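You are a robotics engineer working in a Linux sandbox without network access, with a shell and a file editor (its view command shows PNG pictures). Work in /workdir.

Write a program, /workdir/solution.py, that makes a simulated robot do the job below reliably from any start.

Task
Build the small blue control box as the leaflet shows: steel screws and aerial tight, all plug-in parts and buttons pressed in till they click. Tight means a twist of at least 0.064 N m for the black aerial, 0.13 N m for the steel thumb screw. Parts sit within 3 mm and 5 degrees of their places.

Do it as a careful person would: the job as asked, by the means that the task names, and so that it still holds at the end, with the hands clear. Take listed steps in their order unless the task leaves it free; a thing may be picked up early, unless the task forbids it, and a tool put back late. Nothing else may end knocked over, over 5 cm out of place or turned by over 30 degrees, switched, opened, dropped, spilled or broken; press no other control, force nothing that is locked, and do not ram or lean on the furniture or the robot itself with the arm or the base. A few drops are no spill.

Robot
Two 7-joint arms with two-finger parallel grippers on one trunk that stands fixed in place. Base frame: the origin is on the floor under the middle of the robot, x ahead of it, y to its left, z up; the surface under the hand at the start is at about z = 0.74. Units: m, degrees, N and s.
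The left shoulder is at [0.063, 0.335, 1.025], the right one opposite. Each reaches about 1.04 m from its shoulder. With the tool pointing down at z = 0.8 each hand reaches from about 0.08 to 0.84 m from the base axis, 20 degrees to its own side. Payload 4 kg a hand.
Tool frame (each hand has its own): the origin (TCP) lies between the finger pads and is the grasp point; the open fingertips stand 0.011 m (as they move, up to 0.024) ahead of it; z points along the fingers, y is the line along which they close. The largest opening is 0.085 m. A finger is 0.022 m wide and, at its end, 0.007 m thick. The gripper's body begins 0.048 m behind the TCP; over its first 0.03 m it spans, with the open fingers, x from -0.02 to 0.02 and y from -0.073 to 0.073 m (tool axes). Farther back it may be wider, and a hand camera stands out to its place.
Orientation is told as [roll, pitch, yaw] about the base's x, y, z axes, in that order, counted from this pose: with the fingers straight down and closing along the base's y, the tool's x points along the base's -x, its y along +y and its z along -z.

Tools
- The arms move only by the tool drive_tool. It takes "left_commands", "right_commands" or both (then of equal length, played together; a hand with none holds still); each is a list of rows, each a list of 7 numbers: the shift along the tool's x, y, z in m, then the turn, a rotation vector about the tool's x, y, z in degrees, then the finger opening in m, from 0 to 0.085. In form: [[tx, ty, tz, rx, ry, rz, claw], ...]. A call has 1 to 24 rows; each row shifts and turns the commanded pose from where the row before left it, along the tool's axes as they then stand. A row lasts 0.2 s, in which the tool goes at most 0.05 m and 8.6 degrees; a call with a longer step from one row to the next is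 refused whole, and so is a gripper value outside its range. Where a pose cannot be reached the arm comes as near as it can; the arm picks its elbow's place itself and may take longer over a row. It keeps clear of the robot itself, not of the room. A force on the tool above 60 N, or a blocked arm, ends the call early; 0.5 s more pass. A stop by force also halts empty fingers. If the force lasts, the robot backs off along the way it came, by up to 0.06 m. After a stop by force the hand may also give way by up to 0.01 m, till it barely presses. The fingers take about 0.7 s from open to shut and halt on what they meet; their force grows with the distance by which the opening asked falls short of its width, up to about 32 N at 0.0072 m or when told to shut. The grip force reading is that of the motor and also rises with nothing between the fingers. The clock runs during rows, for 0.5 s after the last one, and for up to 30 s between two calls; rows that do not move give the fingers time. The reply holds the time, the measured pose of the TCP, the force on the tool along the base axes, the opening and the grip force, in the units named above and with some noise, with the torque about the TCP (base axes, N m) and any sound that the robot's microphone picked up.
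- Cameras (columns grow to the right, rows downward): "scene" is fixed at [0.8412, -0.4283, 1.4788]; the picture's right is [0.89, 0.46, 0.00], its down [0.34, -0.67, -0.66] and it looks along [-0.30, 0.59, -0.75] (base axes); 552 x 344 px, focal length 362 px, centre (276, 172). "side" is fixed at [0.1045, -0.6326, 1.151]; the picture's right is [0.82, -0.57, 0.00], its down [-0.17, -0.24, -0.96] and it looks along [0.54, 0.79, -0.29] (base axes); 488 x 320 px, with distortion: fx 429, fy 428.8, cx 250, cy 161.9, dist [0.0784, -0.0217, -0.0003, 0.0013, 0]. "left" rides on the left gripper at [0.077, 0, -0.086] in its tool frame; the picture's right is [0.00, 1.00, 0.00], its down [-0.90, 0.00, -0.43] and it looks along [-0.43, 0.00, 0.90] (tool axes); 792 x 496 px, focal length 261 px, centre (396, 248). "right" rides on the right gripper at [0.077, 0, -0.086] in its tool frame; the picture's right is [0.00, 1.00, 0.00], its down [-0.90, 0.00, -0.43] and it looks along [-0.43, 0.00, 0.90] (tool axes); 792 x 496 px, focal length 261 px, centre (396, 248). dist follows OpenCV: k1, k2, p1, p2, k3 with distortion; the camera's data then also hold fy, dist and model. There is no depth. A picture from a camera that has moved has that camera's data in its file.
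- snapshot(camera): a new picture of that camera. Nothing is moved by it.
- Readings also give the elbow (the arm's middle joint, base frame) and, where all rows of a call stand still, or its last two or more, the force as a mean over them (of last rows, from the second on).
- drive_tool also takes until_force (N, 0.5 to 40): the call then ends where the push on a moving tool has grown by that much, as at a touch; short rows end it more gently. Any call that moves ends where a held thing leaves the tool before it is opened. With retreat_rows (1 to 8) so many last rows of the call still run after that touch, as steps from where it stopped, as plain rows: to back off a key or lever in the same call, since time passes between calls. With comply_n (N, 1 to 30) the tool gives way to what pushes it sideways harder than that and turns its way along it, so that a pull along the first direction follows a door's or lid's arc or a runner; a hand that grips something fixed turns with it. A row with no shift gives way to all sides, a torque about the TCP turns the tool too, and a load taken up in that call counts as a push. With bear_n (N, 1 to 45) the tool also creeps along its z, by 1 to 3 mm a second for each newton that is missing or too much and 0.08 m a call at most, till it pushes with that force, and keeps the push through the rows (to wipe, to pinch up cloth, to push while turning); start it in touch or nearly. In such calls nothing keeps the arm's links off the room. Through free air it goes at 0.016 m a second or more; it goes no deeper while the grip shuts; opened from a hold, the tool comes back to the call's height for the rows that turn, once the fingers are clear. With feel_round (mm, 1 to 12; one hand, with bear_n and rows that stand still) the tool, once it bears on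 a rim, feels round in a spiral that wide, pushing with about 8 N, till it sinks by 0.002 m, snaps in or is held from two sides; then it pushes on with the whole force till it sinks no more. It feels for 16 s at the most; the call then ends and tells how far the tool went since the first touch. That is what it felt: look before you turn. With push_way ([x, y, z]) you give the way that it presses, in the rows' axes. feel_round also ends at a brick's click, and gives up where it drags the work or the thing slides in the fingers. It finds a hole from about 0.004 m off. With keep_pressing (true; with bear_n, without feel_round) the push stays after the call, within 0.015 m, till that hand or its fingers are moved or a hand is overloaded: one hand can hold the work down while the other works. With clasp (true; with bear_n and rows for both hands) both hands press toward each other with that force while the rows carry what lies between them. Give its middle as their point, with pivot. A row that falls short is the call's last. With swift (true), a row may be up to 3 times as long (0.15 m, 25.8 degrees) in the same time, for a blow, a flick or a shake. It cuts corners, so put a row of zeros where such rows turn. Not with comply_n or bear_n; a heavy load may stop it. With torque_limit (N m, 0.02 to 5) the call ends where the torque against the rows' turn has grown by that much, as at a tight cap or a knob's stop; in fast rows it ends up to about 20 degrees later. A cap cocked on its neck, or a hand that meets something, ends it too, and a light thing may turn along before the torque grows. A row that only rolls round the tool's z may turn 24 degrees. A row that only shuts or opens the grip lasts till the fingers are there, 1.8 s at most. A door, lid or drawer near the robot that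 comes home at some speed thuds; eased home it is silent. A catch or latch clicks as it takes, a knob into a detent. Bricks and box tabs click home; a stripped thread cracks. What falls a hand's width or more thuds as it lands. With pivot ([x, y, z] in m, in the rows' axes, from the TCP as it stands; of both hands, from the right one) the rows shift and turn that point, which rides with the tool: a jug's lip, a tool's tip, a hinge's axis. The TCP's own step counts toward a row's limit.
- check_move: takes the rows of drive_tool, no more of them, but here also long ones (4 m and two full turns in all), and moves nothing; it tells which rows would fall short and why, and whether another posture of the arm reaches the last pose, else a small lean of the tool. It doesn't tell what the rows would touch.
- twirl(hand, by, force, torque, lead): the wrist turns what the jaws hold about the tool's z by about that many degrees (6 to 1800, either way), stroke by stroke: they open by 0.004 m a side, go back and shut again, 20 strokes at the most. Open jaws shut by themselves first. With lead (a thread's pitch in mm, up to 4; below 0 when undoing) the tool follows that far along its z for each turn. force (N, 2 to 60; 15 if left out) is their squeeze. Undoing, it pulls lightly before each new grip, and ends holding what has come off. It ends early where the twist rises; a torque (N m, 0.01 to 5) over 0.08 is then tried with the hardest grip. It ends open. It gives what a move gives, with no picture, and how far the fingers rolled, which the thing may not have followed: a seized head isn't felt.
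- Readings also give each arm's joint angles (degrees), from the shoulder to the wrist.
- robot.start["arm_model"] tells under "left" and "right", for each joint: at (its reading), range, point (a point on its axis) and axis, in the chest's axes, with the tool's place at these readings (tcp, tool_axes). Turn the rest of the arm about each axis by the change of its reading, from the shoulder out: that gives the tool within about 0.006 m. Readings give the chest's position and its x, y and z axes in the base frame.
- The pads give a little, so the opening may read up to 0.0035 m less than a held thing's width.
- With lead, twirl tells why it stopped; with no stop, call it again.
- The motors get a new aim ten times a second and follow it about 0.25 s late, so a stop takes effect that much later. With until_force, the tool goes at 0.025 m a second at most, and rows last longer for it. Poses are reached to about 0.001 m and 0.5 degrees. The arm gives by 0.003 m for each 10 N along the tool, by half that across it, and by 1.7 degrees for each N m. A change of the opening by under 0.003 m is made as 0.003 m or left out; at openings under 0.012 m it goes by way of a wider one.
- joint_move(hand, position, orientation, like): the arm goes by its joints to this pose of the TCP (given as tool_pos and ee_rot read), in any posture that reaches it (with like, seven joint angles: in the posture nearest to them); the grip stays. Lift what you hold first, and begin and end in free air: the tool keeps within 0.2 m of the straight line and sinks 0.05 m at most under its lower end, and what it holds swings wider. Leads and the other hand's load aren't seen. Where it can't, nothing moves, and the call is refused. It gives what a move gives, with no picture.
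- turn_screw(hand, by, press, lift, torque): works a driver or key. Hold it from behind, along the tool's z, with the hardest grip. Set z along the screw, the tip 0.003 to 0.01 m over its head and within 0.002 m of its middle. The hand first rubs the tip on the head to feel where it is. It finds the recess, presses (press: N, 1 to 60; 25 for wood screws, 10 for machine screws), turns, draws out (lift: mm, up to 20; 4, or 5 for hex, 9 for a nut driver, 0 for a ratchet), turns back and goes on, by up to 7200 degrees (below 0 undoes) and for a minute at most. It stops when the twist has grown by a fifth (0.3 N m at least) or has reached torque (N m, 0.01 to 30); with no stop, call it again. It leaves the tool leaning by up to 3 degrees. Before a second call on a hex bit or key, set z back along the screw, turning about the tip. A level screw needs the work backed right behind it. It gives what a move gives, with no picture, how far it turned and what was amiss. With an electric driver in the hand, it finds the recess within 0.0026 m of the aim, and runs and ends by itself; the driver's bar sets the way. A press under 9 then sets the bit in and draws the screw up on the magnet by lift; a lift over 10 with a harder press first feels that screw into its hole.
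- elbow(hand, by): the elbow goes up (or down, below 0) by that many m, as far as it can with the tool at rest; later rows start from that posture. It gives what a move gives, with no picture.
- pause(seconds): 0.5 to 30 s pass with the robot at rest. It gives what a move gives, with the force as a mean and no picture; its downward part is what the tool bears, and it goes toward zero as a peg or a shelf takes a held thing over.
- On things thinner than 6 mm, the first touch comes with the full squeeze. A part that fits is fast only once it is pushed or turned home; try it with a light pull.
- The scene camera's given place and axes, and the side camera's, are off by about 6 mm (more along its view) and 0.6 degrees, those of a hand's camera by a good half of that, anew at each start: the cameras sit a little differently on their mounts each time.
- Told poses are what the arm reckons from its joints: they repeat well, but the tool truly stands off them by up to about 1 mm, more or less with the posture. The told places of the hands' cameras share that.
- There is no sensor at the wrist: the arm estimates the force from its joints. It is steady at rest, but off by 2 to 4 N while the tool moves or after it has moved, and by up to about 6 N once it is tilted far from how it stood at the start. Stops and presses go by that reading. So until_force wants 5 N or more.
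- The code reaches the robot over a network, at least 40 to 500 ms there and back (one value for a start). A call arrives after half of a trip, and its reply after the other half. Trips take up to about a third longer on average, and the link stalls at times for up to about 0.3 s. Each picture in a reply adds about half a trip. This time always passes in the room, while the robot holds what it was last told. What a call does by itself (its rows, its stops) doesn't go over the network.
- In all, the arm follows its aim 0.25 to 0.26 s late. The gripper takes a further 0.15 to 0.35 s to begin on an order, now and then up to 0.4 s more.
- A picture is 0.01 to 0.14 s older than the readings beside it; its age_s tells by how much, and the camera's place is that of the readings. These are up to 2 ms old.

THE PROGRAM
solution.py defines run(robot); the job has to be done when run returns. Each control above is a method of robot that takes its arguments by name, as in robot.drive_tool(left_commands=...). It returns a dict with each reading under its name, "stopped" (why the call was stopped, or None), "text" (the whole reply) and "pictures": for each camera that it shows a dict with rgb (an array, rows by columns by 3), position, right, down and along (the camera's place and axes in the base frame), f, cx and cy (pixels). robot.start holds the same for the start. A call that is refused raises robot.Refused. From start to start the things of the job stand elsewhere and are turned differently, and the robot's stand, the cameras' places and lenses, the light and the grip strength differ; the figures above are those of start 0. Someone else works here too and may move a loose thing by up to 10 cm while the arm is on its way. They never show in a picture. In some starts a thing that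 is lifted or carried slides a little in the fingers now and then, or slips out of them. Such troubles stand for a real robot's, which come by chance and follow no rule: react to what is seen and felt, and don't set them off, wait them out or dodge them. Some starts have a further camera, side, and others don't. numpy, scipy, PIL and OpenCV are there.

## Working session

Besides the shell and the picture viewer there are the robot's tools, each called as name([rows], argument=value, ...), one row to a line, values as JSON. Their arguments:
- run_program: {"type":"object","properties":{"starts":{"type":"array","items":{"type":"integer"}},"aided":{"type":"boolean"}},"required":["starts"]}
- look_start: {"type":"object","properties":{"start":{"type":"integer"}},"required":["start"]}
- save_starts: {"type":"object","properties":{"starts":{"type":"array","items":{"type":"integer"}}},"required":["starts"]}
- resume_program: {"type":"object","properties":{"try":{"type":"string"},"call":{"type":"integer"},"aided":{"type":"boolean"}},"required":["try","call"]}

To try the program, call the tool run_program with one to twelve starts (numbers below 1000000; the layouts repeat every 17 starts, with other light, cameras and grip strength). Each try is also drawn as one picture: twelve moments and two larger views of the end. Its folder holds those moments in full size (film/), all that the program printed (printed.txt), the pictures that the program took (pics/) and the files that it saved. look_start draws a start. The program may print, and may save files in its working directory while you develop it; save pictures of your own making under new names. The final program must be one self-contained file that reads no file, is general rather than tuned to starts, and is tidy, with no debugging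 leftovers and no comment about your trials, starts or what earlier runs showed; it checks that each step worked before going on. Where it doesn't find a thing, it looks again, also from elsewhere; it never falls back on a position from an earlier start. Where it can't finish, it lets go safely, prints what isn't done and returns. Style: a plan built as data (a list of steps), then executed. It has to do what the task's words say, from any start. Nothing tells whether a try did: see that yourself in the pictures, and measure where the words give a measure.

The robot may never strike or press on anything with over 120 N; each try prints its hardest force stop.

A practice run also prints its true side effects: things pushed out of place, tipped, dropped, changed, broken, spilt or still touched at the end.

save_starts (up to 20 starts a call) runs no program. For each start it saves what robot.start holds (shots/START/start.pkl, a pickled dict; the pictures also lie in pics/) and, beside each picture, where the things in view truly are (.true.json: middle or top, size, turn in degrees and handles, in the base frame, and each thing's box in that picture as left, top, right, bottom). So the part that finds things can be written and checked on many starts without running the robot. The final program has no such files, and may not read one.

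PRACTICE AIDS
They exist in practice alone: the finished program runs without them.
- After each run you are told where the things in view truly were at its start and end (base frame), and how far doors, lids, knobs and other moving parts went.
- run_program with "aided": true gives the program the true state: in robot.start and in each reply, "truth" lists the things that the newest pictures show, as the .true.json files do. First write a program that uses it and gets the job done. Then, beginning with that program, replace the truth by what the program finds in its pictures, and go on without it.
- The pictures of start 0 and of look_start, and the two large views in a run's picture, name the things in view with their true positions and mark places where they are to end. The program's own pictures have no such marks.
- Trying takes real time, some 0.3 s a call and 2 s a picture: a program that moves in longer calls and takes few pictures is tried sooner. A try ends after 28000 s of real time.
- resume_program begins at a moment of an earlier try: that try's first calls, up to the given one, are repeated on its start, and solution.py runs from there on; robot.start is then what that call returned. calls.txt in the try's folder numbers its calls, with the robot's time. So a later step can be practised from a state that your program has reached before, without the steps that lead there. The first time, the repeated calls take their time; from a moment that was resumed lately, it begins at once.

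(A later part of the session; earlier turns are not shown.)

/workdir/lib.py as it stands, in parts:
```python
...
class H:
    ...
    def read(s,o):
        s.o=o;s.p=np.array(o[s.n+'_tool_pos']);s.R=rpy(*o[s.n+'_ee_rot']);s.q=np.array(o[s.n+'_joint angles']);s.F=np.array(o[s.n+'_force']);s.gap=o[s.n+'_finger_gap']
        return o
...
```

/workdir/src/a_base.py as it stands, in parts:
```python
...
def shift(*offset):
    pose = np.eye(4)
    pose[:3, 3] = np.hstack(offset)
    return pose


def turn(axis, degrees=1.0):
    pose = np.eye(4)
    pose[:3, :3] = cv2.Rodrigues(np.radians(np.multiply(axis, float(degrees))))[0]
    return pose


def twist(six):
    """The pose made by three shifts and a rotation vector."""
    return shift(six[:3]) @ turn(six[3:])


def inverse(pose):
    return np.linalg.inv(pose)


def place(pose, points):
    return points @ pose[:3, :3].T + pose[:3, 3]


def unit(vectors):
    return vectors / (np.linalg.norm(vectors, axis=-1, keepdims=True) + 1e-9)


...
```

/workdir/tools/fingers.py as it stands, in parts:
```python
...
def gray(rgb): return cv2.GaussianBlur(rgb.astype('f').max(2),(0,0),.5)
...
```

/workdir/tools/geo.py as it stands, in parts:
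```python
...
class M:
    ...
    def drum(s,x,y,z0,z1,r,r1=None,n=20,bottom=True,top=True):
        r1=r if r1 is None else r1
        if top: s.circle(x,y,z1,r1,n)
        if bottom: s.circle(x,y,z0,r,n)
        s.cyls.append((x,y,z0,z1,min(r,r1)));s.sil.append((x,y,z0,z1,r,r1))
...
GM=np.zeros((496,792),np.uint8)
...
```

View /workdir/view/m.png

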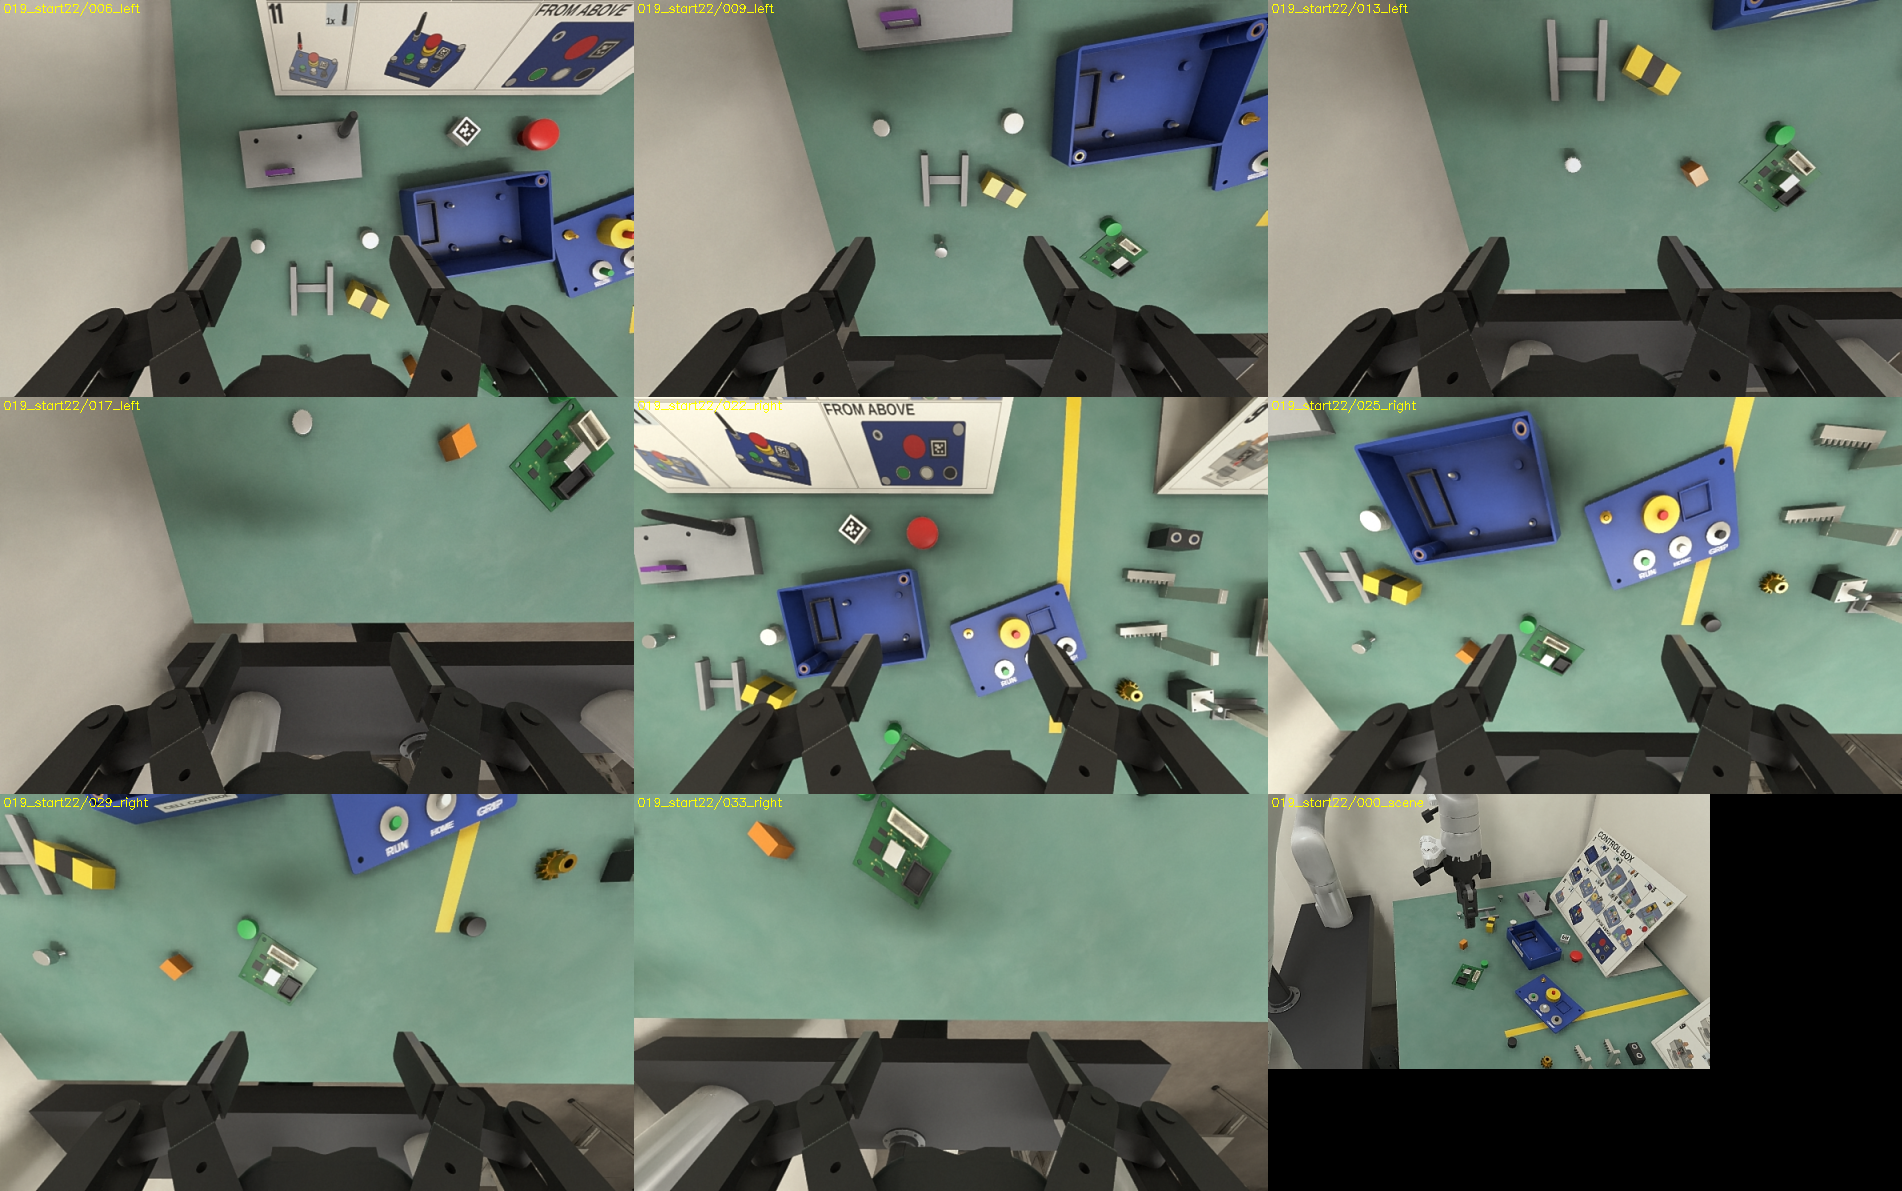

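```bash
cd /workdir && cat > src/b_shapes.py <<'E'

# ---------------------------------------------------------------- solid models

def spread(low, high, pitch):
    count = max(1, round((high - low) / pitch))
    return low + (np.arange(count) + 0.5) * (high - low) / count


class Brick:
    """An upright block. Without height it is a flat mark; with a wall it is an open frame."""

    def __init__(self, x, y, bottom, top, length, width, colour, wall=0.0):
        self.low = np.array([x - length / 2, y - width / 2, bottom])
        self.high = np.array([x + length / 2, y + width / 2, top])
        self.colour, self.wall, self.flat = colour, wall, top == bottom
        self.blocks = [] if self.flat else [(self.low, self.high)]
        if wall:
            self.blocks = [block for side in wall * np.eye(3)[:2] for block in (
                (self.low, np.where(side, self.low + side, self.high)),
                (np.where(side, self.high - side, self.low), self.high))]

    def edges(self, pitch):
        inset = self.wall * (X + Y)
        frames = [(self.low, self.high)]
        if self.wall:
            frames.append((np.where(Z, self.high, self.low + inset), self.high - inset))
        for (low, high), axis in product(frames, range(3)):
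            if high[axis] - low[axis] > 3:
                spans = [spread(low[k], high[k], pitch) if k == axis else sorted({low[k], high[k]}) for k in range(3)]
                points = np.array(list(product(*spans)))
                yield points, np.tile(np.eye(3)[axis], (len(points), 1))

    def faces(self, pitch):
        for (low, high), axis, sign in product(self.blocks or [(self.low, self.high)], range(3), (-1, 1)):
            if np.delete(high - low, axis).min() > 1.9 and (sign > 0 or not self.flat):
                spans = [[high[k] if sign > 0 else low[k]] if k == axis else spread(low[k], high[k], pitch)
                         for k in range(3)]
                points = np.array(list(product(*spans)))
                yield points, np.tile(sign * np.eye(3)[axis], (len(points), 1))


class Drum:
    """An upright cylinder or cone. Without height it is a flat mark."""

    def __init__(self, x, y, bottom, top, radius, colour, top_radius=None):
        self.centre = np.array([x, y, 0.0])
        self.bottom, self.top, self.colour, self.flat = bottom, top, colour, top == bottom
        self.radius, self.top_radius = radius, top_radius or radius
        self.low = self.centre + [-radius, -radius, bottom]
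        self.high = self.centre + [radius, radius, top]

    @staticmethod
    def spokes(radius, pitch, least):
        turns = np.linspace(0, 2 * np.pi, max(least, round(2 * np.pi * radius / pitch)), endpoint=False)
        return np.column_stack([np.cos(turns), np.sin(turns), 0 * turns])

    def edges(self, pitch):
        for z, radius in {(self.bottom, self.radius), (self.top, self.top_radius)}:
            spokes = self.spokes(radius, pitch, 10)
            yield self.centre + z * Z + radius * spokes, np.cross(Z, spokes)

    def flanks(self, eye, pitch):
        """The two lines that bound the side as seen from the eye."""
        away = eye - self.centre
        taper = (self.top_radius - self.radius) / (self.top - self.bottom)
        half = np.arccos(np.clip((self.radius + taper * (eye[2] - self.bottom)) / np.hypot(*away[:2]), -1, 1))
        for side in np.arctan2(away[1], away[0]) + np.array([-half, half]):
            spoke = np.array([np.cos(side), np.sin(side), 0])
            line = Z + taper * spoke
            rises = spread(0, self.top - self.bottom, pitch)[:, None]
            yield self.centre + self.bottom * Z + self.radius * spoke + rises * line, np.tile(unit(line), (len(rises), 1))

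    def faces(self, pitch):
        for z, radius, sign in [(self.top, self.top_radius, 1)] + [(self.bottom, self.radius, -1)] * (not self.flat):
            points = np.vstack([r * self.spokes(r, pitch, 3) for r in spread(0, radius, pitch)])
            yield self.centre + z * Z + points, np.tile(sign * Z, (len(points), 1))
        if self.top - self.bottom > 1.9:
            for z in spread(self.bottom, self.top, pitch):
                radius = np.interp(z, [self.bottom, self.top], [self.radius, self.top_radius])
                spokes = self.spokes(radius, pitch, 6)
                yield self.centre + z * Z + radius * spokes, spokes


class Shape:
    """A rigid thing made of bricks and drums: its edges, its coloured skin, its bulk."""

    def __init__(self, pitch, *pieces):
        self.pitch = pitch
        self.low = np.min([piece.low for piece in pieces], 0)
        self.high = np.max([piece.high for piece in pieces], 0)
        self.middle = (self.low + self.high) / 2
        self.size = np.linalg.norm(self.high - self.middle)
        self.drums = [piece for piece in pieces if isinstance(piece, Drum) and not piece.flat]
        self.blocks = np.array([block for piece in pieces for block in getattr(piece, 'blocks', [])]).reshape(-1, 2, 3)
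        self.rods = np.array([(*d.centre[:2], d.bottom, d.top, d.radius, d.top_radius) for d in self.drums]).reshape(-1, 6)
        points, tangents = map(np.vstack, zip(*[edge for piece in pieces for edge in piece.edges(pitch)]))
        outside = self.gap_to(points) > -0.1
        self.edge_points, self.tangents = points[outside], tangents[outside]
        skin = []
        for index, piece in enumerate(pieces):
            for points, normals in piece.faces(1.25 * pitch):
                bare = self.gap_to(points + 0.3 * normals) > 0
                for mark in [later for later in pieces[index + 1:] if later.flat]:
                    bare &= np.any((points < mark.low - 0.1) | (points > mark.high + 0.1), 1)
                skin += [(point, normal, piece.colour) for point, normal in zip(points[bare], normals[bare])]
        self.skin, self.normals, self.colours = map(np.array, zip(*skin))

    def gap_to(self, points):
        """Distance of each point from the bulk; below zero inside it."""
        points = points[:, None]
        beyond = np.maximum(self.blocks[:, 0] - points, points - self.blocks[:, 1])
        x, y, bottom, top, radius, top_radius = self.rods.T
        z = points[..., 2]
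        radii = radius + (top_radius - radius) * np.clip((z - bottom) / (top - bottom), 0, 1)
        around = np.stack([np.hypot(points[..., 0] - x, points[..., 1] - y) - radii, np.maximum(bottom - z, z - top)], -1)
        return np.hstack([np.linalg.norm(np.maximum(d, 0), axis=-1) + np.minimum(d.max(-1), 0)
                          for d in (beyond, around)]).min(1)

    def hides(self, points, eye, skin=0.15):
        """Which points the bulk hides from the eye; a skin below zero swells the bulk."""
        rays = (eye - points)[:, None] + 1e-7
        points = points[:, None]
        near = (self.blocks[:, 0] + skin - points) / rays
        far = (self.blocks[:, 1] - skin - points) / rays
        hidden = np.any(np.maximum(np.minimum(near, far).max(-1), 0) < np.minimum(np.maximum(near, far).min(-1), 1), 1)
        offset = points[..., :2] - self.rods[:, :2]
        a, b = np.sum(rays[..., :2] ** 2, -1), np.sum(offset * rays[..., :2], -1)
        root = np.sqrt(np.maximum(b * b - a * (np.sum(offset ** 2, -1) - (self.rods[:, 4:].min(1) - skin) ** 2), 0))
        near = (self.rods[:, 2] + skin - points[..., 2]) / rays[..., 2]
        far = (self.rods[:, 3] - skin - points[..., 2]) / rays[..., 2]
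        enter = np.maximum(np.maximum((-b - root) / a, np.minimum(near, far)), 0)
        leave = np.minimum(np.minimum((-b + root) / a, np.maximum(near, far)), 1)
        return hidden | np.any(enter < leave, 1)

    def outline(self, eye):
        """Points and directions of the edges seen from the eye."""
        lines = [(self.edge_points, self.tangents)]
        lines += [flank for drum in self.drums if drum.top - drum.bottom > 3 for flank in drum.flanks(eye, self.pitch)]
        points, tangents = map(np.vstack, zip(*lines))
        seen = ~self.hides(points, eye)
        return points[seen], tangents[seen]


def button(colour):
    return Shape(3, Drum(0, 0, 0, 15, 11, colour))


CORNERS = [(69, 44), (-69, -44)]
PINS = [(-35, -29), (-35, 29), (35, -29)]
STEMS = {'green': (-32, -28), 'white': (12, -28), 'black': (56, -28)}
MARKER = ['1101', '0110', '1000', '0101']

BOX = Shape(8, Brick(0, 0, 0, 44, 160, 110, 'blue', wall=3), Brick(0, 0, 3, 6, 156, 106, 'blue'),
            Brick(-52, 6, 6, 13, 28.6, 56.6, 'any', wall=2.5),
            *[Drum(x, y, 6, 44, 7.4, 'blue') for x, y in CORNERS],
            *[Drum(x, y, 44, 44, 4.7, 'any') for x, y in CORNERS],
            *[Drum(16 + x, y - 4, 6, 12, 4.2, 'blue') for x, y in PINS + [(35, 29)]],
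            *[Drum(16 + x, y - 4, 12, 19, 2, 'any') for x, y in PINS])
BOARD = Shape(4, Brick(0, 0, 0, 1.6, 82, 70, 'green'), Brick(-3, -2, 1.6, 19.6, 16, 20, 'steel'),
              Brick(25, -8, 1.6, 11, 22.6, 28.6, 'black', wall=2), Brick(25, -8, 1.6, 1.6, 18, 24, 'black'),
              Brick(-3, 25, 1.6, 11, 38, 12.7, 'white', wall=2), Brick(-3, 25, 1.6, 1.6, 34, 8, 'any'),
              *[Drum(x, y, 1.6, 1.6, 2.6, 'any') for x, y in PINS])
LID = Shape(6, Brick(0, 0, 6, 10, 160, 110, 'blue'), Brick(0, 0, 0, 6, 120, 102, 'blue'),
            Drum(-4, 18, 10, 24, 19, 'yellow'), Drum(-4, 18, 24, 31, 4.8, 'red'),
            *[Drum(x, y, 10, 14, 13, 'white') for x, y in STEMS.values()],
            *[Drum(x, y, 14, 21, 4.8, colour) for colour, (x, y) in STEMS.items()],
            Brick(37, 16, 10, 15, 32.6, 32.6, 'blue', wall=2.5),
            Drum(-60, 36, 10, 12.5, 7, 'any'), Drum(-60, 36, 12.5, 20, 2, 'any'),
            *[Drum(x, y, 10, 10, 2.9, 'any') for x, y in CORNERS])
RELAY = Shape(3, Brick(0, 0, 0, 26, 16, 22, 'orange'))
CARD = Shape(3, Brick(0, 0, 0, 27, 32, 6, 'purple'))
BATTERY = Shape(4, Brick(0, -16.5, 0, 28, 22, 17, 'yellow'), Brick(0, 16.5, 0, 28, 22, 17, 'yellow'),
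                Brick(0, 0, 0, 28, 22, 16, 'black'))
SCREW = Shape(2.5, Drum(0, 0, 0, 9, 2.5, 'steel'), Drum(0, 0, 9, 14, 5.5, 'steel'), Drum(0, 0, 14, 25, 9, 'steel'))
TILE = Shape(3, Brick(0, 0, 0, 15, 26, 26, 'white'), Brick(0, 0, 15, 15, 20, 20, 'any'))
MUSHROOM = Shape(4, Drum(0, 0, 0, 15.7, 10.5, 'red'), Drum(0, 0, 15.7, 24, 19, 'red'))
AERIAL = Shape(3, Drum(0, 0, 0, 14, 7.5, 'black'), Drum(0, 0, 14, 73, 6.8, 'black', top_radius=4.5))
HOLDER = Shape(8, Brick(0, 0, 0, 14, 150, 72, 'grey'), Drum(-55, 22, 14, 14, 3, 'any'), Drum(0, 22, 14, 14, 3, 'any'))
REST = Shape(4, Brick(-25, 0, 0, 12, 8, 70, 'grey'), Brick(25, 0, 0, 12, 8, 70, 'grey'),
             Brick(0, 0, 0, 3.5, 42, 12, 'grey'))

E
cat > tools/dev.py <<'E'
import sys,pickle,glob,os,time,json
def load(*parts):
    src=''.join(open(f).read() for f in sorted(glob.glob('/workdir/src/*.py')) if not parts or os.path.basename(f)[0] in parts)
    import types; m=types.ModuleType('S'); sys.modules['S']=m; open('/tmp/S_all.py','w').write(src); exec(compile(src,'/tmp/S_all.py','exec'),m.__dict__); return m
import numpy as np
np.set_printoptions(suppress=True,precision=2,linewidth=200)
NAMES={'blue control box':'box','circuit board':'board','blue box lid':'lid','orange relay':'relay','radio card':'card','battery pack':'battery','steel thumb screw':'screw','marker tile':'tile','green run button':'green','white home button':'white','black grip button':'black','red stop mushroom':'mushroom','black aerial':'aerial','board rest':'rest','small parts holder':'holder'}
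def true_pose(S,x):
    n=NAMES[x['name']];c=np.array(x['centre'])*1e3;T=S.shift(c[0],c[1],x['foot_top_z'][0]*1e3)@S.turn(S.Z,x['yaw'])
    if n=='holder': T[2,3]=740
    return n,T
E
cat > /tmp/cs.py <<'E'
import sys; sys.path.insert(0,'/workdir/tools')
from dev import *
import cv2, fingers
S=load('a','b');E=np.load('/workdir/tools/fingersE2.npy')
SH=dict(box=S.BOX,board=S.BOARD,lid=S.LID,relay=S.RELAY,card=S.CARD,battery=S.BATTERY,screw=S.SCREW,tile=S.TILE,green=S.button('green'),white=S.button('white'),black=S.button('black'),mushroom=S.MUSHROOM,aerial=S.AERIAL,rest=S.REST,holder=S.HOLDER)
print({k:(len(v.edge_points),len(v.skin)) for k,v in SH.items()})
from geo import GM
st={}
for f in sorted(glob.glob('/workdir/data/s*.pkl')):
    D=pickle.load(open(f,'rb'));cal={};line=f[-7:]
    for v in D['views']:
        if v['side'] not in cal: cal[v['side']]=fingers.one(fingers.gray(v['rgb']),E)[0]+[0,0,-1.1,0,0,0]
        C=S.shift(np.array(v['position'])*1e3);C[:3,:3]=np.c_[v['right'],v['down'],v['along']];C=C@S.twist(cal[v['side']])
        rgb=v['rgb'].astype('f');px=rgb[~GM][::7];g=(px[:,1]>px[:,0]*1.02)&(px[:,1]>px[:,2]*.95)&(px[:,1]>50);m=np.median(px[g],0);line+=f' {m.astype(int)}'
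        n=rgb*np.array([.40,.55,.47])/m
        st.setdefault(('mat',''),[]).append((px[g]*np.array([.40,.55,.47])/m)[::40])
        for x in D['truth']:
            if x['name'] not in NAMES or x['tilt']>1: continue
            k,T=true_pose(S,x);sh=SH[k];eye=S.place(S.inverse(T),C[:3,3]);ok=(np.sum(S.unit(eye-sh.skin)*sh.normals,1)>.3)&~sh.hides(sh.skin,eye)
            Q=S.place(S.inverse(C)@T,sh.skin);uv=(Q[:,:2]/Q[:,2:]*261+[395.5,247.5]).round().astype(int);ok&=(uv>=0).all(1)&(uv<[792,496]).all(1)&(Q[:,2]>0)
            ok[ok]&=~GM[uv[ok,1],uv[ok,0]]
            for c in set(sh.colours):
                for nm,sel in(('top',sh.normals[:,2]>.5),('side',sh.normals[:,2]<.5)):
                    o=ok&sel&(sh.colours==c)
                    if o.any() and c!='any': st.setdefault((k+'/'+c,nm),[]).append(n[uv[o,1],uv[o,0]])
    print(line)
for k,v in st.items():
    v=np.vstack(v).astype('f');h=cv2.cvtColor(v[None],cv2.COLOR_RGB2HSV)[0]
    if 'red' in k[0] or k[0].endswith(('white','black','grey','steel')): h[:,0]=(h[:,0]+120)%360-120
    p=np.percentile(h,[10,50,90],axis=0);print(f'{k[0]:15s}{k[1]:5s} H',p[:,0].round(0),'S',p[:,1],'V',p[:,2],'rgb',np.median(v,0))
E
python /tmp/cs.py
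```

```text
{'box': (490, 1043), 'board': (436, 762), 'lid': (664, 959), 'relay': (84, 188), 'card': (88, 190), 'battery': (204, 228), 'screw': (94, 165), 'tile': (120, 210), 'green': (46, 126), 'white': (46, 126), 'black': (46, 126), 'mushroom': (92, 184), 'aerial': (56, 220), 'rest': (240, 284), 'holder': (140, 259)}
s13.pkl [ 86 103  83] [ 94 113  92] [103 124 101] [109 132 107] [ 97 112  88] [ 98 113  89] [106 123  97] [103 119  93]
s18.pkl [ 99 127 111] [110 142 124] [101 130 115] [125 162 144] [114 149 134] [121 159 143] [121 158 142] [116 152 137]
s19.pkl [ 91 113  92] [111 136 112] [114 141 116] [109 135 111] [110 134 109] [120 144 119] [120 144 119] [122 147 121]
s20.pkl [104 131 116] [108 137 121] [108 137 122] [112 141 126] [113 142 123] [122 153 134] [109 137 120] [116 146 128]
s21.pkl [115 138 117] [112 135 115] [131 157 134] [118 143 122] [110 132 113] [136 162 140] [133 159 137] [127 152 131]
s22.pkl [100 126 109] [105 133 116] [107 135 119] [117 147 130] [117 148 128] [130 164 143] [123 154 134] [129 161 141]
s23.pkl [ 97 116  97] [102 121 101] [103 122 103] [108 129 108] [105 123 100] [110 129 105] [117 137 112] [114 134 110]
s24.pkl [ 94 115  97] [108 133 112] [110 135 115] [114 142 120] [101 120 100] [117 140 117] [116 138 115] [119 141 118]
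s25.pkl [ 89 108  92] [100 124 104] [103 128 108] [106 133 111] [ 90 113  95] [111 139 117] [ 98 124 104] [112 140 118]
mat                  H [143. 148. 151.] S [0.25 0.27 0.29] V [0.42 0.55 0.61] rgb [0.4  0.55 0.47]
box/blue       top   H [222. 225. 227.] S [0.41 0.54 0.64] V [0.25 0.5  0.66] rgb [0.22 0.29 0.5 ]
box/blue       side  H [216. 225. 228.] S [0.52 0.7  0.79] V [0.17 0.27 0.37] rgb [0.08 0.13 0.27]
lid/blue       top   H [222. 224. 226.] S [0.38 0.52 0.6 ] V [0.48 0.62 0.73] rgb [0.3  0.38 0.62]
lid/blue       side  H [207. 222. 228.] S [0.39 0.62 0.77] V [0.14 0.25 0.49] rgb [0.09 0.14 0.25]
lid/yellow     top   H [53. 56. 64.] S [0.51 0.68 0.8 ] V [0.79 0.88 1.02] rgb [0.87 0.85 0.29]
lid/yellow     side  H [48. 50. 53.] S [0.31 0.73 0.81] V [0.28 0.37 0.5 ] rgb [0.37 0.33 0.11]
lid/red        top   H [ 3.  5. 14.] S [0.53 0.71 0.81] V [0.68 0.8  0.91] rgb [0.8  0.29 0.23]
lid/red        side  H [11. 21. 40.] S [0.79 0.92 1.  ] V [0.43 0.51 0.68] rgb [0.51 0.18 0.04]
lid/green      top   H [128. 130. 132.] S [0.38 0.53 0.64] V [0.5  0.71 0.85] rgb [0.32 0.71 0.4 ]
lid/green      side  H [104. 120. 131.] S [0.14 0.45 0.6 ] V [0.23 0.32 0.62] rgb [0.18 0.32 0.19]
lid/white      top   H [ 79. 103. 186.] S [0.07 0.1  0.15] V [0.6  0.82 1.12] rgb [0.77 0.82 0.75]
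lid/white      side  H [ 75. 221. 228.] S [0.07 0.28 0.55] V [0.27 0.42 0.67] rgb [0.29 0.33 0.41]
lid/black      top   H [ 72. 107. 169.] S [0.04 0.07 0.13] V [0.18 0.32 0.42] rgb [0.3  0.32 0.3 ]
lid/black      side  H [39. 67. 96.] S [0.07 0.13 0.34] V [0.1  0.15 0.64] rgb [0.15 0.15 0.13]
card/purple    top   H [275. 280. 283.] S [0.23 0.47 0.52] V [0.42 0.54 0.64] rgb [0.46 0.29 0.54]
screw/steel    top   H [ 87. 106. 181.] S [0.07 0.1  0.13] V [0.6  0.69 1.05] rgb [0.65 0.69 0.63]
screw/steel    side  H [127. 147. 153.] S [0.12 0.27 0.32] V [0.3  0.37 0.52] rgb [0.27 0.37 0.32]
black/black    top   H [ 83. 121. 144.] S [0.05 0.07 0.16] V [0.22 0.32 0.51] rgb [0.29 0.32 0.3 ]
black/black    side  H [ 87. 138. 151.] S [0.16 0.27 0.41] V [0.07 0.12 0.31] rgb [0.09 0.12 0.09]
aerial/black   top   H [ 63. 112. 137.] S [0.05 0.08 0.12] V [0.17 0.25 0.37] rgb [0.24 0.25 0.23]
rest/grey      top   H [108. 134. 148.] S [0.06 0.07 0.15] V [0.43 0.65 0.74] rgb [0.6  0.65 0.61]
rest/grey      side  H [102. 135. 148.] S [0.08 0.11 0.29] V [0.19 0.31 0.45] rgb [0.27 0.31 0.29]
holder/grey    top   H [ 95. 126. 143.] S [0.06 0.07 0.09] V [0.39 0.61 0.72] rgb [0.57 0.61 0.58]
relay/orange   top   H [30. 33. 38.] S [0.5  0.69 0.8 ] V [0.69 0.84 0.93] rgb [0.84 0.58 0.26]
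relay/orange   side  H [31. 33. 45.] S [0.4  0.75 0.85] V [0.27 0.37 0.53] rgb [0.37 0.25 0.1 ]
battery/black  top   H [ 50.  78. 118.] S [0.05 0.09 0.57] V [0.22 0.27 0.44] rgb [0.26 0.26 0.24]
battery/yellow top   H [51. 54. 62.] S [0.52 0.71 0.78] V [0.75 0.88 0.96] rgb [0.88 0.83 0.26]
battery/yellow side  H [52. 54. 68.] S [0.42 0.76 0.85] V [0.28 0.4  0.55] rgb [0.4  0.37 0.1 ]
tile/white     top   H [ 97. 157. 187.] S [0.07 0.1  0.14] V [0.44 0.94 1.1 ] rgb [0.85 0.94 0.9 ]
tile/white     side  H [ 91. 107. 140.] S [0.1  0.14 0.22] V [0.29 0.39 0.58] rgb [0.34 0.39 0.33]
white/white    top   H [ 99. 132. 165.] S [0.07 0.09 0.13] V [0.85 0.97 1.06] rgb [0.88 0.97 0.9 ]
white/white    side  H [ 87. 103. 132.] S [0.11 0.15 0.19] V [0.3  0.41 0.56] rgb [0.36 0.41 0.34]
mushroom/red   top   H [3. 4. 5.] S [0.48 0.72 0.77] V [0.66 0.79 0.88] rgb [0.79 0.26 0.22]
mushroom/red   side  H [ 4.  6. 17.] S [0.44 0.74 0.86] V [0.16 0.38 0.48] rgb [0.38 0.13 0.1 ]
battery/black  side  H [ 54.  81. 141.] S [0.15 0.28 0.68] V [0.1  0.13 0.32] rgb [0.12 0.13 0.1 ]
card/purple    side  H [107. 276. 285.] S [0.05 0.19 0.52] V [0.2  0.36 0.6 ] rgb [0.32 0.26 0.35]
aerial/black   side  H [ 73. 126. 155.] S [0.06 0.09 0.16] V [0.12 0.15 0.35] rgb [0.14 0.15 0.14]
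holder/grey    side  H [118. 138. 162.] S [0.08 0.1  0.14] V [0.21 0.3  0.33] rgb [0.26 0.29 0.28]
green/green    top   H [130. 131. 133.] S [0.39 0.55 0.64] V [0.63 0.73 0.83] rgb [0.33 0.73 0.41]
green/green    side  H [128. 132. 139.] S [0.36 0.67 0.75] V [0.22 0.29 0.44] rgb [0.1  0.29 0.13]
board/green    top   H [115. 132. 136.] S [0.19 0.41 0.54] V [0.26 0.42 0.57] rgb [0.23 0.42 0.26]
board/black    top   H [ 90. 125. 143.] S [0.05 0.08 0.2 ] V [0.16 0.25 0.42] rgb [0.23 0.25 0.23]
board/black    side  H [ 59. 120. 137.] S [0.06 0.23 0.54] V [0.07 0.13 0.29] rgb [0.1  0.13 0.1 ]
board/white    top   H [ 70.  90. 120.] S [0.1  0.14 0.22] V [0.47 0.76 0.97] rgb [0.72 0.76 0.67]
board/white    side  H [ 59.  80. 108.] S [0.15 0.22 0.33] V [0.26 0.38 0.64] rgb [0.34 0.38 0.29]
board/steel    top   H [ 87. 111. 178.] S [0.07 0.1  0.13] V [0.68 0.82 1.03] rgb [0.76 0.82 0.75]
board/steel    side  H [102. 121. 132.] S [0.25 0.38 0.49] V [0.19 0.26 0.36] rgb [0.17 0.26 0.17]
```

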